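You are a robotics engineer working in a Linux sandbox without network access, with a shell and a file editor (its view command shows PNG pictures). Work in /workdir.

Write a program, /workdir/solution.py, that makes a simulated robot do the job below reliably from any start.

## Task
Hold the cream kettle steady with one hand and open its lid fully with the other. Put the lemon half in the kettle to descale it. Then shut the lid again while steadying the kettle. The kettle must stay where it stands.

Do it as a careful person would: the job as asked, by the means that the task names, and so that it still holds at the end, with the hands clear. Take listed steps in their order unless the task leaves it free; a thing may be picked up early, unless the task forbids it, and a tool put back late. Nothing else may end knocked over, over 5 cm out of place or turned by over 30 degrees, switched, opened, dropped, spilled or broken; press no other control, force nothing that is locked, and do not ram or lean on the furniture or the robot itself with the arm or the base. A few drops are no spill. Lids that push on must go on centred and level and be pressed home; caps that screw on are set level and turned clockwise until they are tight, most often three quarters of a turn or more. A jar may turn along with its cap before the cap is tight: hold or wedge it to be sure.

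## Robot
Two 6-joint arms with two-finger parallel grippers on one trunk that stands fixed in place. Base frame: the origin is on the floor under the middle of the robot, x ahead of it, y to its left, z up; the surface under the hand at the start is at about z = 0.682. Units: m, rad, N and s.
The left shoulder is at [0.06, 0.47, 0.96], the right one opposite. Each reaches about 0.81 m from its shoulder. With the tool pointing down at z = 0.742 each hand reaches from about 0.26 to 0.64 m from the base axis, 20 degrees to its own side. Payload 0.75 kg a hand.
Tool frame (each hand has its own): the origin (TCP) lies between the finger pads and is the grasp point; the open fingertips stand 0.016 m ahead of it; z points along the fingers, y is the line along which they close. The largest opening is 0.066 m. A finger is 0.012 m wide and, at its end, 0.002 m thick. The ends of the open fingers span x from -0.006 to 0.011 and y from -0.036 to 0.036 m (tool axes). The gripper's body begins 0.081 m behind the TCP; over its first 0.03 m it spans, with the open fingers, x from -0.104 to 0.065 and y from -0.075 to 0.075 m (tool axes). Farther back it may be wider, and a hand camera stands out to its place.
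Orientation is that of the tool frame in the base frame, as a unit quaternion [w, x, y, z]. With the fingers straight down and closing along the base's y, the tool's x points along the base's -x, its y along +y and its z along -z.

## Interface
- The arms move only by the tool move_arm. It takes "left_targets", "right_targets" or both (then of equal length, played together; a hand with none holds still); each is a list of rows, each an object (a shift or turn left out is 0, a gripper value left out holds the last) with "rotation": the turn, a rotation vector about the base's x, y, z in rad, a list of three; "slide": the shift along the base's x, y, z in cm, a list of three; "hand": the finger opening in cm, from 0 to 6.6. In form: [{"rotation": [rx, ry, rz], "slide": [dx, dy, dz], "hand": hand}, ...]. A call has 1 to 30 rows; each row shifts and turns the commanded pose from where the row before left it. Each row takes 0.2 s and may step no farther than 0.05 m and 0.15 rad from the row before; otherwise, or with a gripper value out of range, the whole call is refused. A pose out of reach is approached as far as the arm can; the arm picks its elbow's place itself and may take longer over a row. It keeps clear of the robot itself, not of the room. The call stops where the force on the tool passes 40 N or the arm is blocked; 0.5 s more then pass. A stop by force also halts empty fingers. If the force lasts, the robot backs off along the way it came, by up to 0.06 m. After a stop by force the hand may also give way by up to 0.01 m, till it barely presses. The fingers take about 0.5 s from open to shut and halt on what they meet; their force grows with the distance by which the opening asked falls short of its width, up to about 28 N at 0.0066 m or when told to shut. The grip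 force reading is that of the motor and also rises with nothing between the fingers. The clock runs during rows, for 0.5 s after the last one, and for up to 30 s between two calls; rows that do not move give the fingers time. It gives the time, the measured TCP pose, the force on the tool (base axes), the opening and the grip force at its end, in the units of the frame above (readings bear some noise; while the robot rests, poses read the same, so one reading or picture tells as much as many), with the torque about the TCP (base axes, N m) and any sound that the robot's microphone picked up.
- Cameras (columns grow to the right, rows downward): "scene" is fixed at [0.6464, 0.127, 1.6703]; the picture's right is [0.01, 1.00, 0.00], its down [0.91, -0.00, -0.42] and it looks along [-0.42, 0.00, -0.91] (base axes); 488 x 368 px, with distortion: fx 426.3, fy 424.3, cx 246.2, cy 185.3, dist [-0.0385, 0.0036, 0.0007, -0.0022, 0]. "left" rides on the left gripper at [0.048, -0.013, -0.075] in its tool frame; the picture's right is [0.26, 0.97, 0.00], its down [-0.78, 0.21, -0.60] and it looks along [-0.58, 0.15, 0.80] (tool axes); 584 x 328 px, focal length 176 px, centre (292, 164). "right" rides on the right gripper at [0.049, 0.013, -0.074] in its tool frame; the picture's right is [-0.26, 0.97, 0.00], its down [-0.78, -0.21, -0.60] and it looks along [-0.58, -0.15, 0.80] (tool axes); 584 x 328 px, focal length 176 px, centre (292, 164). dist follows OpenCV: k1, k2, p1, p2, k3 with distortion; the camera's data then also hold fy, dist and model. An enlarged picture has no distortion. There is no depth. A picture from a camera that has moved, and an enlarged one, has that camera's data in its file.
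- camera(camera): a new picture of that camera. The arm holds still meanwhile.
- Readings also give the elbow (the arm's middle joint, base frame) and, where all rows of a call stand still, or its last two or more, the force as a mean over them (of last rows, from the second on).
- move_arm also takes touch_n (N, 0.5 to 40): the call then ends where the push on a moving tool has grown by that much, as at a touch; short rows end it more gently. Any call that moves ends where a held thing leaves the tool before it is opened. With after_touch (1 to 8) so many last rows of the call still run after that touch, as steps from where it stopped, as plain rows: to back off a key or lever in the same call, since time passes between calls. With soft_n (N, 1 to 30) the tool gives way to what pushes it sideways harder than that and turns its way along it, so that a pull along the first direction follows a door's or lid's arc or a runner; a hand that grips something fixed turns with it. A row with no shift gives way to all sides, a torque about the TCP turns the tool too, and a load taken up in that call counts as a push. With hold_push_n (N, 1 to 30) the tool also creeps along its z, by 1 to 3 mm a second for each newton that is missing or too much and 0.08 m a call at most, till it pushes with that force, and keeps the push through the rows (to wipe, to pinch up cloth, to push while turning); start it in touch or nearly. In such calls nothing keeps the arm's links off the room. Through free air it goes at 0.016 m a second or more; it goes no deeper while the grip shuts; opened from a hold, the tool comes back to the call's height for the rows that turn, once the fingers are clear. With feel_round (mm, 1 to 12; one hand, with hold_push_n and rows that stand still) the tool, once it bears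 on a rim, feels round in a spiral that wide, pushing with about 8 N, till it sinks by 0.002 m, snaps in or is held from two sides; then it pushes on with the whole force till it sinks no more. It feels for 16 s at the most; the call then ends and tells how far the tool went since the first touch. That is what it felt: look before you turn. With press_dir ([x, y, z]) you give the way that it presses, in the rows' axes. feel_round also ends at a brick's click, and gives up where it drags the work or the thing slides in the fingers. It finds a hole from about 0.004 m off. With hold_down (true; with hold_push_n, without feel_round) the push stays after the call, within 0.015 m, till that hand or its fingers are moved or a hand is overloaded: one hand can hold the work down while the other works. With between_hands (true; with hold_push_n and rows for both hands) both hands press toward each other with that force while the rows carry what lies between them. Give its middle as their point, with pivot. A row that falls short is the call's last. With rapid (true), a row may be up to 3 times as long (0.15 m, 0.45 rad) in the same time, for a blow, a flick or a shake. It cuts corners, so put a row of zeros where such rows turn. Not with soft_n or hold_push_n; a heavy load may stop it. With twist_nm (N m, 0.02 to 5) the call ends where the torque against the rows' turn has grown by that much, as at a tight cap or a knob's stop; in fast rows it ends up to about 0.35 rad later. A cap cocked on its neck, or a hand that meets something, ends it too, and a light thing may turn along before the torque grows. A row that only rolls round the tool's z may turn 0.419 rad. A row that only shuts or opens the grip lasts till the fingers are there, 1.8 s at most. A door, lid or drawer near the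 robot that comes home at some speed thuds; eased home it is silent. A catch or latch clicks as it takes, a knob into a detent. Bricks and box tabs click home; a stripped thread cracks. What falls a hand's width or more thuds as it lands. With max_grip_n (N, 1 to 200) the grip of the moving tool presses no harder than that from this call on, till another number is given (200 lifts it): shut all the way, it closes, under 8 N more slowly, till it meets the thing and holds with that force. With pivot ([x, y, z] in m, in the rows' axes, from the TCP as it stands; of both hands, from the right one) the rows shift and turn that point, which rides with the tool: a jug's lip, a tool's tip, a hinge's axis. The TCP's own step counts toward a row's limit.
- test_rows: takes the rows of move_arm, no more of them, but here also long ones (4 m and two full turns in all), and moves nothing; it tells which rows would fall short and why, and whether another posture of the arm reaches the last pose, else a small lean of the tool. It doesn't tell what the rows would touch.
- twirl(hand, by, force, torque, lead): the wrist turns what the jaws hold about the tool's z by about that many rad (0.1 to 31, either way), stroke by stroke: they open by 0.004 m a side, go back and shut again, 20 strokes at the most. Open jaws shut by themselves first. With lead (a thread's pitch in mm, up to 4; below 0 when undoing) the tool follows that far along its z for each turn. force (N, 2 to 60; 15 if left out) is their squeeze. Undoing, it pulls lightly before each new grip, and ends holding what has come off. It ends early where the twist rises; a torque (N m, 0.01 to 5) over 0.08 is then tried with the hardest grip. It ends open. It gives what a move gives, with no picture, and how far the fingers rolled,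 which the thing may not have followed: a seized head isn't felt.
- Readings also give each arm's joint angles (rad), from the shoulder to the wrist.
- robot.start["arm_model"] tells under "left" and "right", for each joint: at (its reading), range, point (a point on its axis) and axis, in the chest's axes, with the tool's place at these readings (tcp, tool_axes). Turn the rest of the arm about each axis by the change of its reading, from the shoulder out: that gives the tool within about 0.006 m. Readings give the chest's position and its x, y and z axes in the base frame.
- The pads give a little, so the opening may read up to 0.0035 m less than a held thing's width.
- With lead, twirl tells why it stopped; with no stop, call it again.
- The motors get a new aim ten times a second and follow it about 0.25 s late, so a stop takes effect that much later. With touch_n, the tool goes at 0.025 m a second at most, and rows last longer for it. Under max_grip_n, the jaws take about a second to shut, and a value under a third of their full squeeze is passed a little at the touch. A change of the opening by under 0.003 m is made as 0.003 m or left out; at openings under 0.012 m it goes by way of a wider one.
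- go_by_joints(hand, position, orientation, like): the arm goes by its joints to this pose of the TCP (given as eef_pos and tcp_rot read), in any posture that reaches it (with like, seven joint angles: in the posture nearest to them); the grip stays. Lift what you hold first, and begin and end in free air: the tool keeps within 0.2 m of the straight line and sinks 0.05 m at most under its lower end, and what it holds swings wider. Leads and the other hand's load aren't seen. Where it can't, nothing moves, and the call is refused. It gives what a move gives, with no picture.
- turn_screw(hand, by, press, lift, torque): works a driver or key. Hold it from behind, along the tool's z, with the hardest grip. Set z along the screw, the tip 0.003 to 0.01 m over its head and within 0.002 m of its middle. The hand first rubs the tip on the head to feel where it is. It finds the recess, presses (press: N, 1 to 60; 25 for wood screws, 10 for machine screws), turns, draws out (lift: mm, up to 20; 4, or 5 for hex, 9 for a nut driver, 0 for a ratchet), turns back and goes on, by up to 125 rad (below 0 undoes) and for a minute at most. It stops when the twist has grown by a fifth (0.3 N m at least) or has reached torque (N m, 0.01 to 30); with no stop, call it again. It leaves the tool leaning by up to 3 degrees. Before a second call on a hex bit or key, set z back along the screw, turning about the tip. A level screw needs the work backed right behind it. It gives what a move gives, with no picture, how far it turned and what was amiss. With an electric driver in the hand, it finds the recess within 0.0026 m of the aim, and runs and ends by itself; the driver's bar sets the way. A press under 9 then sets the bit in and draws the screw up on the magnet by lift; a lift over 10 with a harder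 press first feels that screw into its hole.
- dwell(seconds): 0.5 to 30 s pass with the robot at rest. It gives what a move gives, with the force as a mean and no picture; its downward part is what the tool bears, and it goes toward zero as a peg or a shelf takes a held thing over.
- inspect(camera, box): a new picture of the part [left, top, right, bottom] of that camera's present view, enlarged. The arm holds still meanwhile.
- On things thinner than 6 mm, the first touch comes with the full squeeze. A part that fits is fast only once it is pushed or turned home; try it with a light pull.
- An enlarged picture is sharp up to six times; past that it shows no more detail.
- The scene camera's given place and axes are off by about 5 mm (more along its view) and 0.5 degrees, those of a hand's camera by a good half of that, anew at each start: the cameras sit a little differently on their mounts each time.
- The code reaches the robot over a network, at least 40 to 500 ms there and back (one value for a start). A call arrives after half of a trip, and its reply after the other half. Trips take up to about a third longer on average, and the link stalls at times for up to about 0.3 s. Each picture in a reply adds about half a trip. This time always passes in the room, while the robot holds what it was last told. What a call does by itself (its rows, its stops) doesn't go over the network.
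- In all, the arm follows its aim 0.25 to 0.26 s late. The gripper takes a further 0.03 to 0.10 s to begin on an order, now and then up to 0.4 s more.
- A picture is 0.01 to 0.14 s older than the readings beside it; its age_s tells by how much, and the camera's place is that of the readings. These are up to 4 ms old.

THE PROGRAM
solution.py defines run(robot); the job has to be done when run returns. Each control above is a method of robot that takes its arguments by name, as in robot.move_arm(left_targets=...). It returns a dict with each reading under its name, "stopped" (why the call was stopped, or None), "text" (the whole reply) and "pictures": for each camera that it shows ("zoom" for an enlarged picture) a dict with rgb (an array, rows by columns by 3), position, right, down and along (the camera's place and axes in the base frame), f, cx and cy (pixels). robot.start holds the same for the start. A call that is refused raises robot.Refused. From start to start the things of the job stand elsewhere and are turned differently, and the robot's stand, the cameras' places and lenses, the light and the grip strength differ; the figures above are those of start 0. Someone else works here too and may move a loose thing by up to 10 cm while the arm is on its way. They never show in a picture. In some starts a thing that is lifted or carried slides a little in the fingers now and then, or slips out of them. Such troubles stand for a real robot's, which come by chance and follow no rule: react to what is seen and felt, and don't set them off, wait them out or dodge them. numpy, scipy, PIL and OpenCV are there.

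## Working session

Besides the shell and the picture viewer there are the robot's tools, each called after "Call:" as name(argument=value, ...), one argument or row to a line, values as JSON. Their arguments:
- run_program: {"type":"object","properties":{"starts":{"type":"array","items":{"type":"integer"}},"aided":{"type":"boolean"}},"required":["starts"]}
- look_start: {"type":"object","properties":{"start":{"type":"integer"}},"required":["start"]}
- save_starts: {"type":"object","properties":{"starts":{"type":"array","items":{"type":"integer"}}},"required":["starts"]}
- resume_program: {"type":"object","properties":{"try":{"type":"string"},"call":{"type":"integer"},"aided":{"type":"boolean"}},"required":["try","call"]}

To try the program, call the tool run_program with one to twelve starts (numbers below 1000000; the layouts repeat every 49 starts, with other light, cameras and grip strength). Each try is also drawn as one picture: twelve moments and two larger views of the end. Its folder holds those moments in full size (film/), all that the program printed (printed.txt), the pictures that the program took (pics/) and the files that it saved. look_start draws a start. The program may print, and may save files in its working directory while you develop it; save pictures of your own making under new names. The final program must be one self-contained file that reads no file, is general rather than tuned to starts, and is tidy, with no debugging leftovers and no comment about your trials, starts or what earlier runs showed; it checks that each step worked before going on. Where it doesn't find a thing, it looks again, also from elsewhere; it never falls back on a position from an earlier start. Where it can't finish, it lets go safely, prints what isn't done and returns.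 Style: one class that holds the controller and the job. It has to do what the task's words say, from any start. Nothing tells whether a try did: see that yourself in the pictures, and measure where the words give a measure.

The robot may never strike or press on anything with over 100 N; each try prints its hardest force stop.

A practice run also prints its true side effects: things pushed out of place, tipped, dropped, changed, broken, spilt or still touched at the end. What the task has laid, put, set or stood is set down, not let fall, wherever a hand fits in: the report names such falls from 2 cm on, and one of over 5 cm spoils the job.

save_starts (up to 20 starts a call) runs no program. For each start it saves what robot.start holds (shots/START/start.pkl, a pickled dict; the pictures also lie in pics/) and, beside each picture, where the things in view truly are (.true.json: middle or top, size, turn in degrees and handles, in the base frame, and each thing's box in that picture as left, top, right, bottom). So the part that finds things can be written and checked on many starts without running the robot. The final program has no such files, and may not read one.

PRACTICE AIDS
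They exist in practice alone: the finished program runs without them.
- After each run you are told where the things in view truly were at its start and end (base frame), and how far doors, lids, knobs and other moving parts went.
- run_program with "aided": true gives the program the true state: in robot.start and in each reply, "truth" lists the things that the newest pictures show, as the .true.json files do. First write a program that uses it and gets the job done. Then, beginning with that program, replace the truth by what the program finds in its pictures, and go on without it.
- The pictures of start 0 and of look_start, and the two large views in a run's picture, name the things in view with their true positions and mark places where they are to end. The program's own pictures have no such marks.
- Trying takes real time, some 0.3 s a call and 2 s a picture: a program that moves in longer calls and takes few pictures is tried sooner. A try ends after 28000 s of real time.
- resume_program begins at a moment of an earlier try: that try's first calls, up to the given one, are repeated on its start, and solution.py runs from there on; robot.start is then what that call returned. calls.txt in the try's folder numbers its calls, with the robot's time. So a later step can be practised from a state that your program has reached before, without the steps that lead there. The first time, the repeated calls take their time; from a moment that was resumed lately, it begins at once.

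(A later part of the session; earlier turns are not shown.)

```bash
cd /workdir && cat src/b_planner.py
```

```text
# ---------------------------------------------------------------- grips

STANDOFF = 0.09
HANDLE_GAP, SPOUT_GAP, KNOB_GAP, DROP_GAP, NUDGE_GAP = 0.044, 0.048, 0.048, 0.06, 0.038
UNDER_LIP = np.array([-0.077, 0.0, 0.179])  # where the hand pinches the spout
UNLATCHED = 0.2
SLOT = np.array([-0.0495, 0.0, 0.1985])  # between the rim and the lid's front edge, behind the spout
FORK_AXES = np.stack([Y, Z, X], 1)  # level, pointing at the handle, one finger above the other
FORK_LIDS = np.radians([-2.0, 0.0, 12.0, 24.0, 35.0, 46.0, 65.0, 83.0])
FORK_TURNS = [0.0, 0.0, 0.08, 0.25, 0.4, 0.55, 0.85, 1.0]  # shares of the way from the first pose to the last
FORK_DEPTHS = [0.0, 0.16, 0.2, 0.28, 0.55, 1.0, 1.0, 1.0]
FIRST_LEVER = 0.097  # from the hinge to the fingertip when it has just got under the lid
SHIFT_WAY = np.array([0.0, 0.33, 0.67, 1.0, 1.0, 1.0, 1.0, 1.0, 1.0, 1.0])  # shares of the way and of the roll
SHIFT_ROLL = np.array([0.0, 0.0, 0.0, 0.0, 0.0, 0.25, 0.5, 0.75, 1.0, 1.0])
SHIFT_LIFT = np.r_[np.full(9, 0.012), 0.0]
SHIFT_ROLL_LIFT = np.array([0.0, 0.0, 0.0, 0.0, 0.008, 0.028, 0.03, 0.028, 0.024, LEMON_RADIUS])
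ROLLS, ROCKS = 0.03, 0.05  # how far a lemon set on its edge rolls: to its rest, and at the most
HOLD_BONUS = 2.0  # in the planner's costs, for leaving the hand on the handle


def to_base(kettle, position, turn):
    """Poses in kettle axes as poses in the base frame."""
    yaw = spin(2, kettle[2])
    return position @ yaw.T + [kettle[0], kettle[1], COUNTER], yaw @ turn


def backed(position, turn, distance):
    return position - np.asarray(distance)[..., None] * turn[..., 2], turn


def raised(position, turn, height):
    return position + height * Z, turn


def handle_pose(grip):
    turn = tool_turn(grip["azimuth"], grip["elevation"], grip["flip"], HANDLE_TANGENTS[grip["at"]])
    return backed(HANDLE[grip["at"]], turn @ spin(2, grip["roll"]), grip["shy"])


def spout_pose(grip):
    """The tool beside the spout, one finger above it and one below, its camera facing the kettle."""
    turn = tool_turn(grip["azimuth"], 0.0, 1, X)
    return backed(UNDER_LIP - PAD_MIDDLE * turn[..., 0], turn, 0.008)


def knob_pose(grip, lid):
    """The tool on the knob; it turns with the lid by the share `follow`, the rest slips in the pads."""
    slip = (1 - grip["follow"]) * grip["sweep"] / 2
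    normal = turned(spin(1, slip), Z)
    turn = spin(1, grip["follow"] * lid) @ tool_turn(grip["azimuth"], grip["elevation"], grip["flip"], normal)
    return backed(swung(KNOB - 0.002 * Z, lid) - PAD_MIDDLE * turn[..., 0], turn, 0.005)


def fork_pose(grip, lid, gap=WIDE, tip=None):
    """The tool with its lower fingertip under the lid at this angle, or at the point `tip`."""
    share, depth = np.interp(lid, FORK_LIDS, FORK_TURNS), np.interp(lid, FORK_LIDS, FORK_DEPTHS)
    turn = (spin(1, grip["pitch"] + share * (grip["last_pitch"] - grip["pitch"]))
            @ spin(2, grip["skew"] + share * grip["veer"]) @ spin(0, share * grip["roll"]) @ FORK_AXES)
    if tip is None:
        lever = FIRST_LEVER + depth * (grip["lever"] - FIRST_LEVER)
        tip = swung(np.stack(np.broadcast_arrays(HINGE[0] - lever, 0.0, LID_BOTTOM), -1), lid)
    tip = tip + (0.01 * np.sin(grip["skew"]) * (1 - depth) + grip["aside"] * depth)[..., None] * Y
    lower = turned(turn, FINGERTIP * Z - np.asarray(gap)[..., None] / 2 * Y)
    turn = turn @ spin(2, (1 - grip["flip"]) * np.pi / 2)
    return tip - lower - PAD_MIDDLE * turn[..., 0], turn


def lemon_pose(grip, lemon):
    """The tool round the lemon's rim, which lies on the counter or, with the cut side up, above it."""
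    turn = tool_turn(grip["azimuth"], grip["elevation"], grip["flip"])
    middle = lemon_frame(lemon)[0]
    if cut_side_up(lemon):
        position = middle + 0.003 * turn[..., 2]
    else:
        tip = middle + (0.002 + 0.005 * np.cos(grip["elevation"]))[..., None] * Z
        position = tip + 0.009 * turn[..., 2] * (X + Y) - FINGERTIP * turn[..., 2]
    return position - PAD_MIDDLE * turn[..., 0], turn


def shift_poses(grip, lemon):
    """The tool as it moves the lemon low over the counter and, if the grip says so, rolls it onto its edge."""
    position, turn = lemon_pose(grip, lemon)
    start = lemon_frame(lemon)[0]
    held = turned(np.swapaxes(turn, -1, -2), position - start)
    rolling = grip["roll"] != 0
    centre = np.stack([start[0] + SHIFT_WAY * (grip["x"] - start[0]), start[1] + SHIFT_WAY * (grip["y"] - start[1]),
                       start[2] + SHIFT_LIFT + rolling * SHIFT_ROLL_LIFT], -1)
    turn = (tool_turn(grip["azimuth"], grip["elevation"] - SHIFT_ROLL * grip["dip"], grip["flip"])
            @ spin(2, SHIFT_ROLL * grip["roll"]))
    return centre + turned(turn, held), turn


def nudge_pose(grip, lemon, share):
    """The tool astride the lemon's top, this share of its way sideways over the counter."""
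    position, turn = raised(*lemon_pose(grip, lemon), 0.016)
    return position + np.asarray(share * grip["way"] * grip["flip"])[..., None] * turn[..., 1], turn


def drop_pose(grip, lowered=True):
    """The tool with the lemon in the kettle's mouth or, before it is lowered, clear above the rim."""
    turn = tool_turn(grip["azimuth"], grip["elevation"], grip["flip"]) @ spin(2, grip["roll"])
    height = RIM_TOP + (grip["height"] if lowered else 0.042)
    return backed(np.stack(np.broadcast_arrays(-grip["ahead"], 0.0, height), -1), turn, grip["shy"])


# ---------------------------------------------------------------- planning

def candidates(**axes):
    """Every combination of these values, as columns that broadcast along a track."""
    return {name: values[:, None] for name, values in zip(axes, grid(*axes.values()))}


def only(grips, wanted):
    return {name: column[wanted.ravel()] for name, column in grips.items()}


def around(step):
    return np.radians(np.arange(0.0, 360.0, step))


def joined(*poses):
    """Poses of all candidates, one after the other along the track."""
    shapes = [np.broadcast_shapes(position.shape[:-1], turn.shape[:-2]) for position, turn in poses]
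    return (np.concatenate([np.broadcast_to(p, s + (3,)) for (p, _), s in zip(poses, shapes)], 1),
            np.concatenate([np.broadcast_to(t, s + (3, 3)) for (_, t), s in zip(poses, shapes)], 1))


def rank(hand, grips, track, gaps, lids, kettle, dislike, on_kettle=False, on_counter=False, keep=300):
    """The grips whose track the arm can follow with all but the touching balls clear, best first."""
    stretch = np.linalg.norm(track[0] - TOOL * track[1][..., 2] - SHOULDER[hand], axis=-1).max(1)
    near = np.flatnonzero(stretch < 0.596)
    joints = np.concatenate([inverse(hand, track[0][near], track[1][near], bend) for bend in (1, -1)])
    source = np.tile(near, 2)
    room, bent = limit_room(joints).min(1), np.abs(joints[..., 4]).min(1)
    smooth = np.abs(np.diff(joints, axis=1)).max((1, 2)) < 1.2
    cost = (dislike[source, 0] + shortfall(-stretch[source], -0.51, 0.03) + shortfall(room, 0.45, 0.25)
            + shortfall(-stretch[source], -0.575, 0.006) + shortfall(room, 0.12, 0.03) + shortfall(bent, 0.55, 0.18)
            + 0.03 * np.abs(joints[:, 0, [3, 5]]).sum(1))
    usable = np.flatnonzero(smooth & (room > 0.03) & (bent > 0.2))
    usable = usable[np.argsort(cost[usable])]
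    gaps = np.broadcast_to(gaps, track[0].shape[:2])
    on_kettle = np.broadcast_to(on_kettle, (len(stretch), len(BALLS)))
    plans = []
    while len(usable) and len(plans) < keep:
        batch, usable = usable[:1000], usable[1000:]
        balls = arm_balls(hand, joints[batch], gaps[source[batch]])
        rooms = clearance(balls, kettle, lids, on_kettle[source[batch], None], on_counter).min((1, 2))
        plans += [SimpleNamespace(hand=hand, cost=cost[k] + shortfall(room, 0.012, 0.007), joints=joints[k], balls=swept,
                                  grip={name: column[source[k], 0] for name, column in grips.items()})
                  for k, room, swept in zip(batch, rooms, balls) if room > 0.001]
    return sorted(plans, key=lambda plan: plan.cost)[:keep]


def handle_plans(hand, kettle):
    grips = candidates(at=[6, 8, 10, 13, 16, 19, 22], azimuth=around(7.5),
                       elevation=np.radians([0, 12, 24, 36, 48, 60]), flip=[1, -1],
                       roll=[-0.35, 0.0, 0.35], shy=[-0.003, 0.006])
    grips = only(grips, np.abs((handle_pose(grips)[1][..., 2] * HANDLE_TANGENTS[grips["at"]]).sum(-1)) < 0.8)
    pose = handle_pose(grips)
    slant = np.abs((pose[1][..., 2] * HANDLE_TANGENTS[grips["at"]]).sum(-1))
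    lids = np.r_[0.0, 0.0, np.linspace(0.0, OPEN, 6)]
    track = backed(*pose, np.r_[STANDOFF, 0.04, np.zeros(6)])
    dislike = shortfall(-slant, -0.4, 0.25) + 0.3 * (grips["flip"] < 0) + 3.0 * (grips["roll"] != 0) + 2.0 * (grips["shy"] > 0)
    gaps = np.where(lids > 0.0, 0.034, HANDLE_GAP)
    return rank(hand, grips, to_base(kettle, *joined(track)), gaps, lids, kettle, dislike, BALLS < 2, keep=600)


def spout_plans(hand, kettle):
    grips = candidates(azimuth=np.radians([108, 252]))
    track = backed(*spout_pose(grips), np.r_[STANDOFF, 0.04, 0.0, 0.0])
    gaps = [SPOUT_GAP, SPOUT_GAP, SPOUT_GAP - 0.002, 0.02]
    return rank(hand, grips, to_base(kettle, *joined(track)), gaps, 0.0, kettle, np.zeros((2, 1)), BALLS < 14)


def knob_plans(hand, kettle, sweep):
    """Grips on the knob that take the lid from shut to the angle `sweep`."""
    whole = sweep == OPEN
    grips = candidates(azimuth=around(12), elevation=np.radians([17, 22, 30, 38, 46, 55, 65, 78]),
                       follow=np.linspace(0.0, 1.0, 6 if whole else 1), flip=[1, -1], sweep=[sweep])
    lids = np.linspace(0.0, sweep, 7 if whole else 2)
    swing = knob_pose(grips, lids)
    track = joined(backed(*knob_pose(grips, lids[:1]), STANDOFF), swing,
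                   backed(*knob_pose(grips, lids[-1:]), STANDOFF - 0.02))
    normals = turned(spin(1, lids), Z)
    skew = np.abs((swing[1][..., 1] * normals).sum(-1)).max(1, keepdims=True)
    rise = -(swing[1][..., 2] * normals).sum(-1).max(1, keepdims=True)
    dislike = (skew / 0.25) ** 2 + shortfall(rise, 0.5, 0.2) + 100 * ((skew > 0.45) | (rise < 0.25))
    return rank(hand, grips, to_base(kettle, *track), KNOB_GAP, np.r_[0.0, lids, sweep], kettle, dislike, BALLS < 6)


def hook_hold(grips, lids):
    """How far the upper finger reaches over the lid's edge, and the angle by which the lid can lag behind it."""
    position, turn = fork_pose(grips, lids, grips["gap"])
    tip = position + turned(turn, FINGERTIP * Z + (grips["flip"] * grips["gap"] / 2)[..., None] * Y)
    finger = swung(tip[..., None, :] - np.linspace(0.0, 0.06, 13)[:, None] * turn[..., None, :, 2], -lids[:, None])
    overlap = np.minimum(LID_RADIUS - np.hypot(finger[..., 0], finger[..., 1]), finger[..., 0] - LID_FRONT)
    angles = (finger[..., 2] - LID_TOP) / np.maximum(HINGE[0] - finger[..., 0], 0.01)
    return overlap[..., 0], np.where(overlap > 0, angles, 1.0).min(-1)


def fork_plans(hand, kettle):
    """Ways to get one finger under the lid's front edge, lift it, and later hook it with the other."""
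    toward = in_kettle_axes(kettle, SHOULDER[hand])
    side = -np.sign(toward[1])
    grips = candidates(pitch=np.radians([38, 46, 54]), skew=side * np.radians([-12, 0, 12, 24, 34, 42, 50]),
                       last_pitch=np.radians([15, 30, 42, 54]), veer=side * np.radians([-12, 0, 15]),
                       roll=side * np.radians([0, 30, 60]), lever=[0.042, 0.055], aside=side * np.array([0.0, 0.018]),
                       gap=[0.042, 0.05, 0.058, WIDE], flip=[1, -1])
    hooked = FORK_LIDS[-3:]
    overlap, play = hook_hold(grips, hooked)
    overlap, last_play = overlap.min(1, keepdims=True), play[:, :1]
    wanted = (overlap > 0.009) & (play.min(1, keepdims=True) > 0.04) & (last_play < 0.36)
    dislike = ((grips["skew"] / 0.45) ** 2 + ((grips["pitch"] - 0.8) / 0.2) ** 2 + (grips["roll"] / 1.0) ** 2
               + (grips["veer"] / 0.6) ** 2 + shortfall(overlap, 0.02, 0.007) + shortfall(-last_play, -0.25, 0.07))
    grips, dislike = only(grips, wanted), dislike[wanted][:, None]
    entry = fork_pose(grips, FORK_LIDS[:1], tip=SLOT)
    last = fork_pose(grips, FORK_LIDS[-1:])
    track = joined(backed(*entry, STANDOFF), entry, fork_pose(grips, FORK_LIDS),
                   fork_pose(grips, hooked[::-2], grips["gap"]), fork_pose(grips, hooked[-1:], grips["gap"]),
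                   backed(*last, 0.04), backed(*last, STANDOFF))
    lids = np.clip(np.r_[AJAR, AJAR, FORK_LIDS, hooked[::-2], OPEN, OPEN, OPEN], AJAR, OPEN)
    gaps = np.where(np.isin(np.arange(len(lids)) - len(FORK_LIDS), [2, 3]), grips["gap"], WIDE)
    lower_finger = (BALLS < 18) & (BALLS % 2 == (grips["flip"] > 0))
    return rank(hand, grips, to_base(kettle, *track), gaps, lids, kettle, dislike, lower_finger)


def pick_plans(hand, kettle, lemon):
    grips = candidates(azimuth=around(10), elevation=np.radians([44, 50, 57, 65, 75, 85]), flip=[1, -1])
    pose = lemon_pose(grips, lemon)
    track = joined(backed(*pose, STANDOFF), backed(*pose, 0.05), pose, raised(*pose, 0.06))
    askew = pose[1][..., 1] @ lemon_frame(lemon)[1][:, 2]
    dislike = shortfall(grips["elevation"], 1.1, 0.3) + 0.5 * (grips["flip"] < 0) + (askew / 0.25) ** 2
    return rank(hand, grips, track, WIDE, OPEN, kettle, dislike, on_counter=BALLS < 6)


def drop_plans(hand, kettle):
    grips = candidates(azimuth=around(10), elevation=np.radians([15, 25, 35, 45, 57, 70]), flip=[1, -1],
                       height=[-0.014, 0.0, 0.012, 0.024, 0.034], ahead=[0.008, 0.018], shy=[0.003, 0.012],
                       roll=[-0.5, 0.0, 0.5])
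    above = drop_pose(grips, False)
    track = joined(backed(*above, STANDOFF), above, drop_pose(grips))
    dislike = (((grips["height"] + 0.014) / 0.025) ** 2 + 0.5 * (grips["flip"] < 0)
               + 100 * (grips["ahead"] + grips["shy"] - 0.011) + 2 * np.abs(grips["roll"]))
    return rank(hand, grips, to_base(kettle, *track), DROP_GAP, OPEN, kettle, dislike, keep=1000)


def cost_beside(plan, other):
    """A plan's cost while the other arm's balls are there."""
    room = np.inf if other is None else room_between(plan.balls, other).min()
    return plan.cost + shortfall(room, 0.035, 0.015) if room > 0.008 else np.inf


def best_beside(plans, other):
    best, least = None, np.inf
    for plan in plans:
        if plan.cost >= least:
            break
        cost = cost_beside(plan, other)
        if cost < least:
            best, least = plan, cost
    return best, least


def best_carry(picks, drops, other=None):
    """The cost, pick and drop that go best together: the wrist turns little between them and stays bent."""
    if not picks or not drops:
        return np.inf, None, None
    starts, ends = (np.array([plan.joints[0, 3:] for plan in plans]) for plans in (picks, drops))
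    costs = np.add.outer(*([cost_beside(plan, other) for plan in plans] for plans in (picks, drops)))
    costs = np.where(np.outer(starts[:, 1], ends[:, 1]) > 0, costs + 0.4 * cdist(starts, ends), np.inf)
    pick, drop = np.unravel_index(costs.argmin(), costs.shape)
    return costs[pick, drop], picks[pick], drops[drop]


def plan_lid(kettle):
    """Which hand holds the kettle and how the other works the lid; the spout serves where the handle does badly."""
    best = SimpleNamespace(cost=80.0, hold=None)
    ways = {hand: ([knob_plans(hand, kettle, OPEN)], [knob_plans(hand, kettle, UNLATCHED), fork_plans(hand, kettle)])
            for hand in HANDS}
    for hold_plans in (handle_plans, spout_plans):
        if best.cost < 26.0:
            break
        for hold in hold_plans("left", kettle) + hold_plans("right", kettle):
            for way in ways[OTHER[hold.hand]]:
                cost = hold.cost + 4.0 * (len(way) - 1)
                if not all(way) or cost + sum(plans[0].cost for plans in way) >= best.cost:
                    continue
                chosen, costs = zip(*[best_beside(plans, hold.balls[-1]) for plans in way])
                if cost + sum(costs) < best.cost:
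                    best = SimpleNamespace(cost=cost + sum(costs), hold=hold, by_spout=hold_plans is spout_plans,
                                           knob=chosen[0], fork=chosen[1] if len(way) > 1 else None)
    return best if best.hold else None


def lemon_room(kettle, places):
    """The distance from a lemon's middle at these places of the counter to the kettle."""
    points = np.concatenate([places, np.full(places.shape[:-1] + (1,), COUNTER + LEMON_RADIUS)], -1)
    return kettle_distance(in_kettle_axes(kettle, points), OPEN)


def shift_plans(hand, kettle, lemon, corner, places, place_costs, rolling):
    """Ways to leave the lemon, turned over or not, at one of these places and away from the counter's corner."""
    if rolling:
        tilts = dict(elevation=np.radians([44, 48, 53]), dip=np.radians([0, 8, 18]), roll=[np.pi, -np.pi])
    else:
        tilts = dict(elevation=np.radians([35, 45, 57, 70, 82]), dip=[0.0], roll=[0.0])
    grips = candidates(place=np.arange(len(places)), azimuth=around(15), flip=[1, -1], **tilts)
    heading = rolling * np.stack([np.cos(grips["azimuth"]), np.sin(grips["azimuth"])], -1)
    release = places[grips["place"]] - ROLLS * heading
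    grips["x"], grips["y"] = np.moveaxis(release, -1, 0)
    way = lemon[:2] + np.linspace(0.3, 1.0, 4)[:, None] * (release - lemon[:2])
    room = lemon_room(kettle, np.concatenate([way, release + ROCKS * heading], 1)).min(1, keepdims=True)
    margin = (np.minimum(release, release + ROCKS * heading) - corner).min(-1)
    tilt = np.pi - 2 * grips["elevation"] + grips["dip"]
    length = np.linalg.norm(release - lemon[:2], axis=-1)
    dislike = (place_costs[grips["place"]] + 8 * length + shortfall(room, 0.075, 0.025)
               + shortfall(margin, 0.09, 0.025) + rolling * shortfall(tilt, 1.7, 0.2))
    wanted = (margin > 0.035) & (room > 0.038) & (tilt > 1.45 if rolling else length > 0.03)
    grips, dislike = only(grips, wanted), dislike[wanted][:, None]
    poses = shift_poses(grips, lemon)
    first, last = lemon_pose(grips, lemon), (poses[0][:, -1:], poses[1][:, -1:])
    track = joined(backed(*first, STANDOFF), first, poses, backed(*last, STANDOFF))
    return rank(hand, grips, track, WIDE, OPEN, kettle, dislike, on_counter=BALLS < 10, keep=30)


def nudge_plans(hand, kettle, lemon):
    """Ways to push the lemon out of a place that is too tight for the open fingers, to one that is not."""
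    grips = candidates(azimuth=around(10), elevation=np.radians([44, 53, 65]), flip=[1, -1],
                       way=[-0.045, -0.03, 0.03, 0.045])
    first, last = nudge_pose(grips, lemon, 0.0), nudge_pose(grips, lemon, 1.0)
    track = joined(backed(*first, STANDOFF), backed(*first, 0.03), first, last, backed(*last, STANDOFF))
    plans = rank(hand, grips, track, NUDGE_GAP, OPEN, kettle, 0.5 * (grips["flip"] < 0), on_counter=BALLS < 6, keep=60)
    for plan in plans:
        pushed = lemon[:2] + 0.85 * np.subtract(*[nudge_pose(plan.grip, lemon, share)[0][:2] for share in (1.0, 0.0)])
        picks = pick_plans(hand, kettle, np.r_[pushed, lemon[2:]])
        plan.cost += picks[0].cost if picks else np.inf
    return plans


def shunning(plans, failed):
    """The plans, best first, after a surcharge on those that begin like one that has failed."""
    for plan in plans:
        plan.cost += 12.0 * sum(plan.hand == other.hand and np.abs(plan.joints[0] - other.joints[0]).max() < 0.4
                                for other in failed)
    return sorted(plans, key=lambda plan: plan.cost)


def plan_lemon(kettle, lemon, corner, holder, holder_balls, failed):
    """The next move of the lemon: into the kettle, or first to a place where it lies well for that.

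    Lying on its cut side, the lemon can be pinched only by the very fingertips, so it is turned over
    before it is lifted high, wherever there is room for that.
    """
    drops = {hand: shunning(drop_plans(hand, kettle), failed) for hand in HANDS}

    def best_way_in(lying):
        picks = {hand: shunning(pick_plans(hand, kettle, lying), failed) for hand in HANDS}
        options = [best_carry(picks[hand], drops[hand]) + (False,) for hand in HANDS]
        if holder:
            cost, pick, drop = best_carry(picks[OTHER[holder]], drops[OTHER[holder]], holder_balls)
            options.append((cost - HOLD_BONUS, pick, drop, True))
        return min(options, key=lambda option: option[0])

    pinched = not cut_side_up(lemon)
    direct = best_way_in(lemon)
    options = [(direct[0] + 40.0 * pinched,) + direct[1:]]
    if options[0][0] > 8.0:
        places = np.stack(grid(np.arange(corner[0] + 0.05, 0.53, 0.03), np.arange(corner[1] + 0.05, 0.1, 0.03)), 1)
        places = places[lemon_room(kettle, places) > 0.048]
        costs = 6.0 + np.array([best_way_in(np.r_[place, 0.0, 0.0, 1.0])[0] for place in places])
        costs = np.minimum(costs, (costs + 12.0 + 60.0 * cdist(places, places)).min(1))
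        for rolling, surcharge in [(True, 0.0), (False, 45.0)] if pinched else [(False, 0.0)]:
            if min(option[0] for option in options) < surcharge:
                break
            for hand in HANDS:
                for plan in shunning(shift_plans(hand, kettle, lemon, corner, places, costs + surcharge, rolling), failed):
                    options.append((plan.cost, plan, None, False))
                    if holder == OTHER[hand]:
                        options.append((cost_beside(plan, holder_balls) - HOLD_BONUS, plan, None, True))
    if pinched and min(option[0] for option in options) > 60.0:
        options += [(plan.cost + 50.0, plan, None, False)
                    for hand in HANDS for plan in shunning(nudge_plans(hand, kettle, lemon), failed)]
    cost, pick, drop, holding = min(options, key=lambda option: option[0])
    return SimpleNamespace(pick=pick, drop=drop, holding=holding) if np.isfinite(cost) else None
```

```bash
cd /workdir && for s in 9 17; do echo == $s; awk '/> shut_lid/{f=1} f' runs/029_start$s/log.txt | cut -c1-190 | head -70; done
```

```text
== 9
  200  > shut_lid
  200   > hold_kettle
  200    plan right 3.5 {'at': 16.0, 'azimuth': 292.5, 'elevation': 12.0, 'flip': 1.0, 'roll': 0.0, 'shy': -0.003}
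  202    gap r 0.044 -> 0.0436 0.1
  208    see 34 right 0.41 n223 s1 ok lw0.44 K [0.545 0.16  4.939] lid 82.1 L [ 0.355 -0.042  0.175  0.026  1.   ] [ 13.   3.  -5. -47. -22.  -5.]
  211    move r err [ 1.1 -0.4  1.2] calls 1 F18 strain 0.7
  211    see 35 right 0.35 n216 s1 ok lw0.51 K [0.545 0.161 4.938] lid 82.1 L [ 0.355 -0.042  0.175  0.026  1.   ] [ 15.   3.  -4. -42. -22.  -2.]
  214    move r err [ 0.4  1.1 -0. ] calls 1 F15 strain 0.7
  215    gap r 0.0 -> 0.0224 28.9
  217    lean r [-1.5  0.  -5. ] moved [ 1.   0.6 -1.6] F14 gap 0.0216
  217   TRUE after hold_kettle K [0.556, 0.128] -77.0 tilt 0 lid 81.8 L [0.54, 0.176, 0.709] tilt 180
  217   see 36 scene 0.53 n297 s0 ok lw0.31 K [0.545 0.16  4.94 ] lid 81.7 L [ 0.355 -0.042  0.175  0.026  1.   ] 
  217   > lower_with_fingers
  217    knob {'azimuth': 3.56, 'elevation': 1.13, 'follow': 0.0, 'flip': 1.0, 'sweep': 0.2}
  219    gap l 0.066 -> 0.066 0.0
  226    see 37 left 0.42 n131 s6 ok lw0.31 K [0.545 0.16  4.94 ] lid 81.7 L [ 0.355 -0.042  0.174  0.026  1.   ] [ 22. -23.  25. -53.  -6. -40.]
  228    move l err [-1.9 -0.8 -0.1] calls 1 F19 strain 1.6
  228    see 38 left 0.41 n95 s4 ok lw0.33 K [0.545 0.16  4.94 ] lid 81.8 L [ 0.355 -0.042  0.174  0.026  1.   ] [ 24. -28.  27. -54. -11. -44.]
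  230    move l err [-0.7 -0.8  1. ] calls 1 F22 strain 0.8
  231    gap l 0.05 -> 0.0504 1.7
  235    follow l err [-0.1  3.3 12.8] F20 strain [-1.7 -1.2 -4.2]
  235    TRUE  K [0.556, 0.128] -78.0 tilt 0 lid 63.4
  236    gap l 0.066 -> 0.066 0.0
  241    follow l err [1.1 2.1 8.1] F21 strain [-1.2  0.5 -0.7]
  241    TRUE  K [0.556, 0.128] -78.0 tilt 0 lid 3.3
  243    follow l err [ 9.5 -8.8 -7.4] F35 strain [-9.   9.   7.5]
  243    TRUE  K [0.541, 0.141] -77.0 tilt 0 lid 3.2
  245    !! stopped in row 4 (left hand): the force on the tool passed its limit at 40  [] {'left': 14, 'right': 5}
  245   TRUE after lower_with_fingers K [0.525, 0.152] -75.0 tilt 0 lid 3.9
  245  TRUE after shut_lid K [0.525, 0.152] -75.0 tilt 0 lid 4.0
Setback while trying to shut the lid: the left arm was stopped
  245  > recover
  249   move l err [ 2.5 -1.  -4.5] calls 1 F18 strain 5.2
  258   gap r 0.044 -> 0.0448 2.6
  263   move r err [ 3.4 -5.4 -5.6] calls 1 F20 strain 8.0
  269   see 39 scene 0.54 n298 s2 ok lw0.54 K [0.523 0.166 4.979] lid 2.9 L [ 0.355 -0.042  0.174  0.026  1.   ] 
  269   see 40 scene 0.58 n298 s0 ok lw0.55 K [0.523 0.166 4.984] lid 2.9 L [ 0.355 -0.042  0.174  0.026  1.   ] 
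  269  TRUE after recover K [0.536, 0.134] -75.0 tilt 0 lid 2.9
  269  > shut_lid
  269   > hold_kettle
  269    plan right 3.0 {'at': 16.0, 'azimuth': 307.5, 'elevation': 12.0, 'flip': 1.0, 'roll': 0.0, 'shy': -0.003}
  282    see 41 right 0.36 n245 s3 ok lw0.26 K [0.523 0.165 4.985] lid 2.1 L [ 0.354 -0.042  0.174  0.026  1.   ] [ 17.   0.   1. -44. -16.   4.]
  285    move r err [-0.9  0.1 -0.2] calls 1 F18 strain 0.5
  285    see 42 right 0.38 n234 s1 ok lw0.19 K [0.523 0.165 4.985] lid 2.2 L [ 0.354 -0.042  0.174  0.026  1.   ] [ 18.   1.   1. -44. -18.   2.]
  288    move r err [-0.2  0.8  0.2] calls 1 F21 strain 0.6
  289    gap r 0.0 -> 0.0224 28.5
  291    lean r [-1.5  0.  -5. ] moved [ 0.3 -0.  -0.7] F13 gap 0.022
  291   TRUE after hold_kettle K [0.536, 0.134] -74.0 tilt 0 lid 2.9
  291   see 43 scene 0.60 n266 s0 ok lw0.54 K [0.523 0.164 4.987] lid 2.5 L [ 0.354 -0.042  0.174  0.026  1.   ] 
  291   > grip_knob
  291    knob {'azimuth': 3.35, 'elevation': 1.13, 'follow': 0.0, 'flip': 1.0, 'sweep': 0.2}
  293    gap l 0.048 -> 0.048 0.0
  296    see 44 left 0.51 n139 s7 ok lw0.48 K [0.523 0.165 4.985] lid 4.0 L [ 0.354 -0.042  0.174  0.026  1.   ] [ 21. -22.  28. -54. -15. -40.]
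  298    move l err [1.1 1.  0.9] calls 1 F7 strain 2.1
  298    see 45 left 0.51 n97 s3 ok lw0.48 K [0.523 0.165 4.985] lid 3.8 L [ 0.354 -0.042  0.175  0.026  1.   ] [ 17. -19.  26. -54. -19. -44.]
  300    move l err [ 0.  -0.   1.3] calls 1 F20 strain 1.4
  302    gap l 0.0 -> 0.0224 29.0
  302   TRUE after grip_knob K [0.535, 0.134] -74.0 tilt 0 lid 3.1
  302   > press_home
  303    lean l [-0.8  0.  -4. ] moved [-0.8 -0.5 -0.9] F10 gap 0.0224
  304    lean l [-1.4  0.  -7. ] moved [-1.6  0.2 -2. ] F11 gap 0.0224
  306    !!  ['heard: click'] {'left': 23, 'right': 13}
  306    lean l [ -2.   0. -10.] moved [-2.9 -0.9 -5.7] F23 gap 0.0216
  306   TRUE after press_home K [0.535, 0.134] -75.0 tilt 0 lid -0.0
  308   gap l 0.044 -> 0.0432 0.0
  310   move l err [-0.6  0.8 -1.3] calls 1 F10 strain 1.4
  310   see 46 left 0.61 n143 s1 ok lw0.59 K [0.523 0.165 4.985] lid 1.3 L [ 0.354 -0.042  0.175  0.026  1.   ] [ 16. -18.  26. -49. -20. -43.]
  310  TRUE after shut_lid K [0.535, 0.135] -74.0 tilt 0 lid -0.0
  316  gap r 0.044 -> 0.0436 0.0
  320  move r err [-0.3 -0.  -1. ] calls 1 F20 strain 1.8
== 17
  228  > shut_lid
  228   > hold_kettle
  228    plan right 2.3 {'at': 6.0, 'azimuth': 285.0, 'elevation': 12.0, 'flip': 1.0, 'roll': 0.0, 'shy': -0.003}
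  230    gap r 0.044 -> 0.0446 0.0
  237    see 34 right 0.46 n196 s14 ok lw0.31 K [0.439 0.111 5.779] lid 81.9 L [ 0.422 -0.125 -0.23   0.037  1.   ] [ -7.  11. -16.   2.  -2. -50.]
  240    move r err [-0.3  0.5 -0.4] calls 1 F20 strain 0.0
  240    see 35 right 0.40 n162 s5 ok lw0.31 K [0.44  0.112 5.781] lid 81.8 L [ 0.423 -0.125 -0.227  0.033  1.   ] [ -8.  16. -21.   4.   6. -56.]
  243    move r err [0.8 0.1 0.6] calls 1 F21 strain 0.8
  244    gap r 0.0 -> 0.023 27.7
  247    lean r [-1.5  0.  -5. ] moved [-0.  -0.1 -0.8] F12 gap 0.0223
  247   TRUE after hold_kettle K [0.462, 0.099] -29.0 tilt 0 lid 81.8 L [0.451, 0.134, 0.709] tilt 180
  247   see 36 scene 0.46 n261 s0 ok lw0.43 K [0.44  0.112 5.778] lid 81.7 L [ 0.423 -0.125 -0.227  0.033  1.   ] 
  247   > lower_with_fingers
  247    knob {'azimuth': 2.93, 'elevation': 1.36, 'follow': 0.0, 'flip': 1.0, 'sweep': 0.2}
  252    see 37 left 0.48 n128 s6 ok lw0.26 K [0.44  0.112 5.778] lid 81.8 L [ 0.423 -0.125 -0.228  0.033  1.   ] [-10. -12.   5.  -3. -50.  -8.]
  254    move l err [ 0.1 -0.5  1.2] calls 1 F16 strain 0.4
  254    see 38 left 0.40 n75 s1 ok lw0.29 K [0.439 0.112 5.779] lid 81.8 L [ 0.423 -0.125 -0.228  0.033  1.   ] [-11. -16.   7.  -5. -47.  -7.]
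  257    move l err [ 0.3 -0.3  1. ] calls 1 F16 strain 1.2
  258    gap l 0.05 -> 0.0497 0.1
  262    follow l err [ 0.1 -1.2 -0.5] F18 strain [-0.1  0.7  0.5]
  262    TRUE  K [0.462, 0.099] -29.0 tilt 0 lid 61.2
  263    gap l 0.066 -> 0.0659 0.3
  269    follow l err [ 4.2 -2.2  8.6] F23 strain [-3.7  1.3 -4.3]
  269    TRUE  K [0.461, 0.099] -29.0 tilt 0 lid 2.9
  272    follow l err [ 3.4  7.3 -7.4] F33 strain [-3.  -7.5  7.3]
  272    TRUE  K [0.443, 0.114] -31.0 tilt 0 lid 2.8
  274    !! stopped in row 4 (left hand): the force on the tool passed its limit at 40  ['heard: click'] {'left': 13, 'right': 2}
  274   TRUE after lower_with_fingers K [0.438, 0.118] -32.0 tilt 0 lid -0.0
  274  TRUE after shut_lid K [0.438, 0.118] -32.0 tilt 0 lid -0.0
Setback while trying to shut the lid: the left arm was stopped
  274  > recover
  278   move l err [ 4.7  2.8 -8. ] calls 1 F15 strain 7.4
  286   gap r 0.044 -> 0.0439 0.0
  290   move r err [-0.7 -0.1 -4.2] calls 1 F20 strain 3.6
  297   see 39 scene 0.44 n325 s0 ok lw0.51 K [0.415 0.133 5.73 ] lid 2.9 L [ 0.423 -0.125 -0.228  0.033  1.   ] 
  297   see 40 scene 0.51 n325 s1 ok lw0.65 K [0.416 0.132 5.722] lid 3.0 L [ 0.423 -0.125 -0.228  0.033  1.   ] 
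  297  TRUE after recover K [0.439, 0.118] -32.0 tilt 0 lid -0.0
  297  > shut_lid
  297   > hold_kettle
  297    plan right 2.3 {'at': 6.0, 'azimuth': 285.0, 'elevation': 12.0, 'flip': 1.0, 'roll': 0.0, 'shy': -0.003}
  312    see 41 right 0.52 n143 s10 ok lw0.41 K [0.416 0.133 5.72 ] lid 1.4 L [ 0.423 -0.125 -0.228  0.029  1.   ] [ -4.  12. -20.  -3.  -7. -52.]
  316    move r err [-0.9  0.6 -0.9] calls 1 F18 strain 0.2
  316    see 42 right 0.49 n114 s1 ok lw0.47 K [0.416 0.133 5.72 ] lid 1.2 L [ 0.423 -0.125 -0.228  0.029  1.   ] [ -4.  14. -21.  -0.  -7. -51.]
  318    move r err [-1.1  0.2  0.6] calls 1 F19 strain 1.3
  320    gap r 0.0 -> 0.0238 27.8
  322    lean r [-1.5  0.  -5. ] moved [ 0.6 -0.3 -0.6] F17 gap 0.0234
  322   TRUE after hold_kettle K [0.439, 0.118] -32.0 tilt 0 lid -0.0
  322   see 43 scene 0.51 n292 s0 ok lw0.63 K [0.416 0.133 5.721] lid 1.6 L [ 0.423 -0.125 -0.228  0.029  1.   ] 
  322   > grip_knob
  322    knob {'azimuth': 2.93, 'elevation': 1.36, 'follow': 0.0, 'flip': 1.0, 'sweep': 0.2}
  325    gap l 0.048 -> 0.0475 0.1
  328    see 44 left 0.61 n162 s2 ok lw0.54 K [0.416 0.133 5.719] lid 2.6 L [ 0.423 -0.125 -0.227  0.029  1.   ] [-10. -13.  10.  -3. -53. -10.]
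  330    move l err [-1.7 -1.4  0.8] calls 1 F7 strain 1.4
  330    see 45 left 0.58 n120 s1 ok lw0.44 K [0.416 0.133 5.718] lid 2.9 L [ 0.423 -0.125 -0.227  0.029  1.   ] [-10. -13.   9.  -1. -51. -14.]
  332    move l err [0.  1.  0.1] calls 1 F6 strain 0.7
  334    gap l 0.0 -> 0.0227 28.1
  334   TRUE after grip_knob K [0.439, 0.118] -32.0 tilt 0 lid -0.0
  334   > press_home
  335    lean l [-0.8  0.  -4. ] moved [ 0.1 -0.   0.9] F13 gap 0.0227
  337    lean l [-1.4  0.  -7. ] moved [-0.2  0.4  0.9] F16 gap 0.0227
  338    lean l [ -2.   0. -10.] moved [-0.2  0.4  0.9] F20 gap 0.0227
  339    lean l [ -2.6   0.  -13. ] moved [-0.2  0.4  0.9] F28 gap 0.0227
  340    lean l [ -3.2   0.  -16. ] moved [-1.7  0.8 -1.9] F27 gap 0.0209
  342    !! stopped in row 2 (left hand): the force on the tool passed its limit at 40  [] {'left': 4, 'right': 1}
  342    lean l [ -3.8   0.  -19. ] moved [-1.6  0.2 -2.8] F4 gap 0.0209
  342   TRUE after press_home K [0.438, 0.118] -32.0 tilt 0 lid -0.0
  345   gap l 0.044 -> 0.0436 0.1
  347   move l err [-0.   2.7 -1.2] calls 1 F9 strain 2.8
  347   see 46 left 0.62 n168 s1 ok lw0.56 K [0.416 0.133 5.717] lid 1.6 L [ 0.423 -0.125 -0.227  0.029  1.   ] [ -9. -12.  11.  -2. -56. -16.]
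  347  TRUE after shut_lid K [0.438, 0.118] -32.0 tilt 0 lid -0.0
```

```bash
cd /workdir && for s in 13 22; do echo == $s; grep -n "plan \|nudge" runs/029_start$s/log.txt | cut -c1-230| head -12; awk '/> shut_lid/{f=1} f' runs/029_start$s/log.txt | cut -c1-170 | head -70; done
```

```text
== 13
10:   10    plan left 2.1 {'at': 8.0, 'azimuth': 82.5, 'elevation': 36.0, 'flip': -1.0, 'roll': 0.0, 'shy': -0.003}
38:   61    plan right 4.0 {'pitch': 38.0, 'skew': 12.0, 'last_pitch': 42.0, 'veer': 15.0, 'roll': 30.0, 'lever': 0.055, 'aside': 0.0, 'gap': 0.05, 'flip': -1.0}
72:  100   plan right 6.9 {'place': 49.0, 'azimuth': 180.0, 'flip': -1.0, 'elevation': 48.0, 'dip': 8.0, 'roll': 180.0, 'x': 0.536, 'y': -0.132}
93:  158   plan right 1.3 {'azimuth': 260.0, 'elevation': 57.0, 'flip': 1.0}
106:  181   plan right 1.2 {'azimuth': 210.0, 'elevation': 45.0, 'flip': 1.0, 'height': 0.012, 'ahead': 0.008, 'shy': 0.003, 'roll': 0.0}
154:  275    plan left 1.7 {'at': 8.0, 'azimuth': 82.5, 'elevation': 36.0, 'flip': -1.0, 'roll': 0.0, 'shy': -0.003}
  218  > shut_lid
  218   > hold_kettle
  218   TRUE after hold_kettle K [0.463, 0.058] 4.0 tilt 0 lid 81.8 L [0.417, 0.041, 0.709] tilt 180
  218   see 33 scene 0.48 n267 s0 ok lw0.44 K [0.434 0.057 0.09 ] lid 81.7 L [ 0.496 -0.077 -0.569 -0.032  1.   ] 
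  218   > lower_with_fingers
  218    knob {'azimuth': 3.56, 'elevation': 0.8, 'follow': 0.0, 'flip': 1.0, 'sweep': 0.2}
  222    gap r 0.066 -> 0.0658 0.0
  227    see 34 right 0.38 n106 s3 ok lw0.29 K [0.435 0.058 0.092] lid 82.0 L [ 0.497 -0.077 -0.568 -0.032  1.   ] [ 14. -19.  20. -23. -33.  10.]
  230    move r err [ 0.3  0.8 -0.5] calls 1 F19 strain 0.3
  230    see 35 right 0.40 n105 s6 ok lw0.29 K [0.435 0.058 0.093] lid 82.1 L [ 0.497 -0.077 -0.567 -0.032  1.   ] [ 12. -12.  18. -26. -40.  12.]
  232    move r err [-0.4 -0.4 -1.9] calls 1 F22 strain 0.8
  234    gap r 0.05 -> 0.05 0.6
  238    follow r err [-1.9 -0.8 -4.1] F10 strain [ 0.2 -0.1  0.2]
  238    TRUE  K [0.463, 0.058] 4.0 tilt 0 lid 41.6 L [0.417, 0.041, 0.709] tilt 180
  240    gap r 0.066 -> 0.066 0.6
  245    follow r err [3.5 0.5 6.1] F14 strain [-3.1 -1.2 -5.9]
  245    TRUE  K [0.463, 0.058] 4.0 tilt 0 lid 3.4 L [0.417, 0.041, 0.709] tilt 180
  248    !! stopped in row 8 (right hand): the force on the tool passed its limit at 40 [] {'left': 7, 'right': 4}
  248   TRUE after lower_with_fingers K [0.454, 0.049] 6.0 tilt 0 lid 2.9 L [0.409, 0.029, 0.709] tilt 180
  248  TRUE after shut_lid K [0.454, 0.049] 6.0 tilt 0 lid 2.9 L [0.409, 0.029, 0.709] tilt 180
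Setback while trying to shut the lid: the right arm was stopped
  248  > recover
  251   !! stopped in row 7 (right hand): the force on the tool passed its limit at 40 [] {'left': 11, 'right': 19}
  251  TRUE after recover K [0.436, 0.03] 7.0 tilt 0 lid 4.6 L [0.391, 0.009, 0.709] tilt 178
Setback while trying to shut the lid: the right arm was stopped
  251  > recover
  254   move r err [ 3.6 -0.2 -5.6] calls 1 F19 strain 5.8
  263   gap l 0.044 -> 0.0439 0.0
  266   move l err [ 3.3  5.1 -3.5] calls 1 F23 strain 3.5
  275   see 36 scene 0.36 n290 s1 ok lw0.01 K [0.431 0.043 0.169] lid 82.1 L [ 0.497 -0.077 -0.568 -0.031  1.   ] 
  275   see 37 scene 0.49 n322 s1 ok lw0.49 K [0.43  0.042 0.175] lid 3.2 L [ 0.497 -0.077 -0.568 -0.031  1.   ] 
  275  TRUE after recover K [0.458, 0.045] 9.0 tilt 0 lid 2.9 L [0.412, 0.022, 0.709] tilt 180
  275  > shut_lid
  275   > hold_kettle
  275    plan left 1.7 {'at': 8.0, 'azimuth': 82.5, 'elevation': 36.0, 'flip': -1.0, 'roll': 0.0, 'shy': -0.003}
  292    see 38 left 0.44 n240 s4 ok lw0.37 K [0.43  0.043 0.175] lid 0.8 L [ 0.497 -0.077 -0.568 -0.031  1.   ] [ 26.   2. -10. -57.  31. -44.]
  295    move l err [-1.   0.2 -0.3] calls 1 F21 strain 1.2
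  295    see 39 left 0.42 n250 s1 ok lw0.34 K [0.43  0.043 0.175] lid 1.1 L [ 0.497 -0.077 -0.567 -0.031  1.   ] [ 25.   2. -11. -55.  33. -43.]
  298    move l err [-0.2 -0.4  0.7] calls 1 F21 strain 0.9
  299    gap l 0.0 -> 0.0253 33.3
  301    lean l [-1.5  0.  -5. ] moved [-1.1 -0.8  0.6] F26 gap 0.0235
  301   TRUE after hold_kettle K [0.458, 0.045] 9.0 tilt 0 lid 2.9
  301   see 40 scene 0.48 n305 s0 ok lw0.47 K [0.43  0.042 0.174] lid 1.4 L [ 0.497 -0.077 -0.567 -0.031  1.   ] 
  301   > grip_knob
  301    knob {'azimuth': 3.56, 'elevation': 0.8, 'follow': 0.0, 'flip': 1.0, 'sweep': 0.2}
  303    gap r 0.048 -> 0.0479 0.1
  307    see 41 right 0.45 n97 s2 ok lw0.34 K [0.431 0.042 0.174] lid 2.7 L [ 0.498 -0.077 -0.568 -0.032  1.   ] [ 11.  -9.  18. -23. -47.   8.]
  310    move r err [ 0.2 -0.1 -0.8] calls 1 F18 strain 0.3
  310    see 42 right 0.45 n76 s4 ok lw0.33 K [0.43  0.042 0.173] lid 2.4 L [ 0.498 -0.077 -0.567 -0.033  1.   ] [  8.  -5.  15. -24. -52.   3.]
  312    move r err [-1.1  0.8 -1.1] calls 1 F18 strain 1.5
  313    gap r 0.0 -> 0.0224 33.5
  313   TRUE after grip_knob K [0.457, 0.045] 8.0 tilt 0 lid 3.2
  313   > press_home
  315    lean r [-0.8  0.  -4. ] moved [-0.6  0.1 -0.8] F22 gap 0.0224
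  316    !!  ['heard: click'] {'left': 16, 'right': 20}
  316    lean r [-1.4  0.  -7. ] moved [-1.9 -0.4 -3.7] F20 gap 0.0226
  316   TRUE after press_home K [0.457, 0.045] 8.0 tilt 0 lid -0.0
  320   gap r 0.044 -> 0.0435 0.2
  323   move r err [-0.5  0.5  1.7] calls 1 F20 strain 2.0
  323   see 43 right 0.46 n101 s3 ok lw0.40 K [0.43  0.042 0.171] lid -0.8 L [ 0.498 -0.077 -0.568 -0.033  1.   ] [  8.  -6.  17. -24. -51.  -3.]
  323  TRUE after shut_lid K [0.457, 0.045] 8.0 tilt 0 lid -0.0
  330  gap l 0.044 -> 0.0442 0.0
  333  move l err [-0.7  0.2 -0.4] calls 1 F23 strain 0.7
Done.
real 1315 s, robot 341 s
== 22
10:    9    plan right 1.0 {'at': 16.0, 'azimuth': 60.0, 'elevation': 24.0, 'flip': 1.0, 'roll': 0.0, 'shy': -0.003}
55:   96   plan right 11.9 {'place': 21.0, 'azimuth': 195.0, 'flip': -1.0, 'elevation': 48.0, 'dip': 8.0, 'roll': 180.0, 'x': 0.411, 'y': 0.01}
77:  148   plan left 2.9 {'azimuth': 240.0, 'elevation': 85.0, 'flip': -1.0}
91:  175   plan left 0.8 {'azimuth': 230.0, 'elevation': 57.0, 'flip': 1.0, 'height': 0.0, 'ahead': 0.008, 'shy': 0.003, 'roll': 0.0}
107:  209    plan right 1.0 {'at': 16.0, 'azimuth': 60.0, 'elevation': 24.0, 'flip': 1.0, 'roll': 0.0, 'shy': -0.003}
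160:  281    plan right 1.0 {'at': 16.0, 'azimuth': 60.0, 'elevation': 24.0, 'flip': 1.0, 'roll': 0.0, 'shy': -0.003}
  209  > shut_lid
  209   > hold_kettle
  209    plan right 1.0 {'at': 16.0, 'azimuth': 60.0, 'elevation': 24.0, 'flip': 1.0, 'roll': 0.0, 'shy': -0.003}
  211    gap r 0.044 -> 0.0438 0.0
  217    see 30 right 0.46 n123 s1 ok K [0.436 0.164 3.577] lid 82.1 L [ 0.358  0.044 -0.157 -0.129  1.   ] [ -1.   5. -20.  13.  33.  19.]
  220    move r err [1.  0.  0.9] calls 1 F16 strain 0.8
  220    see 31 right 0.40 n106 s0 ok K [0.436 0.164 3.576] lid 82.1 L [ 0.358  0.044 -0.157 -0.129  1.   ] [ -2.   5. -20.  14.  34.  21.]
  222    move r err [-0.4 -0.1 -0.1] calls 1 F17 strain 1.2
  224    gap r 0.0 -> 0.0218 28.8
  226    lean r [-1.5  0.  -5. ] moved [-0.6  0.7 -0.3] F13 gap 0.0216
  226   TRUE after hold_kettle K [0.41, 0.147] -155.0 tilt 0 lid 81.8 L [0.45, 0.154, 0.709] tilt 180
  226   see 32 scene 0.56 n287 s0 ok lw0.43 K [0.435 0.164 3.58 ] lid 81.3 L [ 0.358  0.044 -0.157 -0.129  1.   ] 
  226   > grip_knob
  226    knob {'azimuth': 0.0, 'elevation': 1.13, 'follow': 0.2, 'flip': -1.0, 'sweep': 1.43}
  228    gap l 0.048 -> 0.0483 0.0
  233    see 33 left 0.43 n175 s4 ok lw0.38 K [0.436 0.162 3.582] lid 82.0 L [ 0.358  0.042 -0.16  -0.132  1.   ] [ -2.  -3.   2.  -3.   9. -48.]
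  236    move l err [-0.4 -0.8 -0.4] calls 1 F8 strain 0.5
  236    see 34 left 0.48 n151 s3 ok lw0.47 K [0.436 0.162 3.582] lid 82.0 L [ 0.358  0.042 -0.16  -0.132  1.   ] [ -2.  -8.   1.  -6.  11. -53.]
  238    move l err [-0.7 -0.6 -0.7] calls 1 F8 strain 1.2
  239    gap l 0.0 -> 0.0211 29.5
  239   TRUE after grip_knob K [0.411, 0.147] -155.0 tilt 0 lid 81.7
  242   follow l err [6.2 0.4 1.2] F19 strain [-5.3 -0.6  1.6]
  242   TRUE  K [0.411, 0.147] -155.0 tilt 0 lid 68.8
  244   follow l err [1.  0.6 0.9] F18 strain [-0.2  0.  -0.8]
  244   TRUE  K [0.411, 0.147] -155.0 tilt 0 lid 47.0
  246   follow l err [ 2.6 -0.7  0.4] F17 strain [-1.7  0.7 -1. ]
  246   TRUE  K [0.411, 0.147] -155.0 tilt 0 lid 31.0
  248   follow l err [4.9 1.2 5.2] F27 strain [-4.4  0.5 -3.9]
  248   TRUE  K [0.411, 0.147] -155.0 tilt 0 lid 14.9
  250   follow l err [ 4.5 -0.2  9.2] F19 strain [ -3.3  -0.5 -10.5]
  250   TRUE  K [0.411, 0.147] -155.0 tilt 0 lid 7.9
  250   > press_home
  251    lean l [-0.8  0.  -4. ] moved [-1.3 -0.5 -0.5] F24 gap 0.0216
  253    lean l [-1.4  0.  -7. ] moved [-0.9 -0.7 -1.9] F14 gap 0.0216
  254    lean l [ -2.   0. -10.] moved [-0.6 -0.7 -2. ] F18 gap 0.0216
  255    lean l [ -2.6   0.  -13. ] moved [-1.3 -2.3 -4. ] F23 gap 0.0216
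  256    lean l [ -3.2   0.  -16. ] moved [-1.  -2.2 -5.1] F29 gap 0.0217
  257    lean l [ -3.8   0.  -19. ] moved [-0.8 -2.8 -6.2] F32 gap 0.0217
  259    lean l [ -4.4   0.  -22. ] moved [-0.8 -2.8 -6.2] F34 gap 0.0217
  260    !! stopped in row 2 (left hand): the force on the tool passed its limit at 40  [] {'left': 2, 'right': 2}
  260    lean l [ -5.   0. -25.] moved [-1.6 -2.9 -5.8] F2 gap 0.0217
  260   TRUE after press_home K [0.41, 0.148] -154.0 tilt 0 lid 2.8
  262   gap l 0.044 -> 0.0437 0.0
  265   move l err [-1.   0.1 -2.8] calls 1 F9 strain 2.5
  265   see 35 left 0.53 n131 s4 ok lw0.51 K [0.436 0.162 3.584] lid 3.1 L [ 0.358  0.042 -0.16  -0.133  1.   ] [ -1.  -3.  -1.  -2.   9. -52.]
  265  TRUE after shut_lid K [0.411, 0.148] -154.0 tilt 0 lid 2.9
Setback while trying to shut the lid: the lid did not latch
  265  > recover
  272   gap r 0.044 -> 0.0442 0.1
  275   move r err [-0.4 -1.6 -5. ] calls 1 F17 strain 4.0
  281   see 36 scene 0.55 n288 s0 ok lw0.48 K [0.436 0.164 3.597] lid 3.1 L [ 0.358  0.042 -0.16  -0.133  1.   ] 
  281   see 37 scene 0.58 n289 s0 ok lw0.55 K [0.435 0.163 3.598] lid 3.1 L [ 0.358  0.042 -0.16  -0.133  1.   ] 
  281  TRUE after recover K [0.41, 0.148] -154.0 tilt 0 lid 2.9
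  281  > shut_lid
  281   > hold_kettle
  281    plan right 1.0 {'at': 16.0, 'azimuth': 60.0, 'elevation': 24.0, 'flip': 1.0, 'roll': 0.0, 'shy': -0.003}
  296    see 38 right 0.46 n130 s0 ok K [0.435 0.163 3.597] lid 2.9 L [ 0.358  0.042 -0.16  -0.133  1.   ] [ -4.   3. -15.  11.  36.  21.]
  299    move r err [1.2 0.3 0.6] calls 1 F16 strain 1.4
  299    see 39 right 0.42 n106 s0 ok K [0.435 0.163 3.597] lid 2.9 L [ 0.358  0.042 -0.16  -0.133  1.   ] [ -4.   2. -15.  11.  36.  23.]
  301    move r err [ 0.5 -0.3  0. ] calls 1 F17 strain 1.1
  302    gap r 0.0 -> 0.0221 29.1
  304    lean r [-1.5  0.  -5. ] moved [ 0.1  0.3 -0.7] F12 gap 0.0218
  304   TRUE after hold_kettle K [0.41, 0.148] -154.0 tilt 0 lid 2.9
  304   see 40 scene 0.59 n267 s0 ok lw0.54 K [0.435 0.163 3.594] lid 3.1 L [ 0.358  0.042 -0.16  -0.133  1.   ] 
  304   > grip_knob
  304    knob {'azimuth': 0.0, 'elevation': 1.13, 'follow': 0.2, 'flip': -1.0, 'sweep': 1.43}
  307    gap l 0.048 -> 0.0477 0.1
  311    see 41 left 0.58 n113 s1 ok lw0.58 K [0.435 0.163 3.595] lid 2.9 L [ 0.358  0.042 -0.16  -0.133  1.   ] [  0.  -1.   0.  -1.  10. -49.]
  313    move l err [ 0.2 -0.  -0.4] calls 1 F8 strain 1.3
  313    see 42 left 0.49 n77 s1 ok lw0.49 K [0.435 0.163 3.596] lid 2.8 L [ 0.357  0.042 -0.16  -0.133  1.   ] [ -0.  -2.   2.  -4.  13. -44.]
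```

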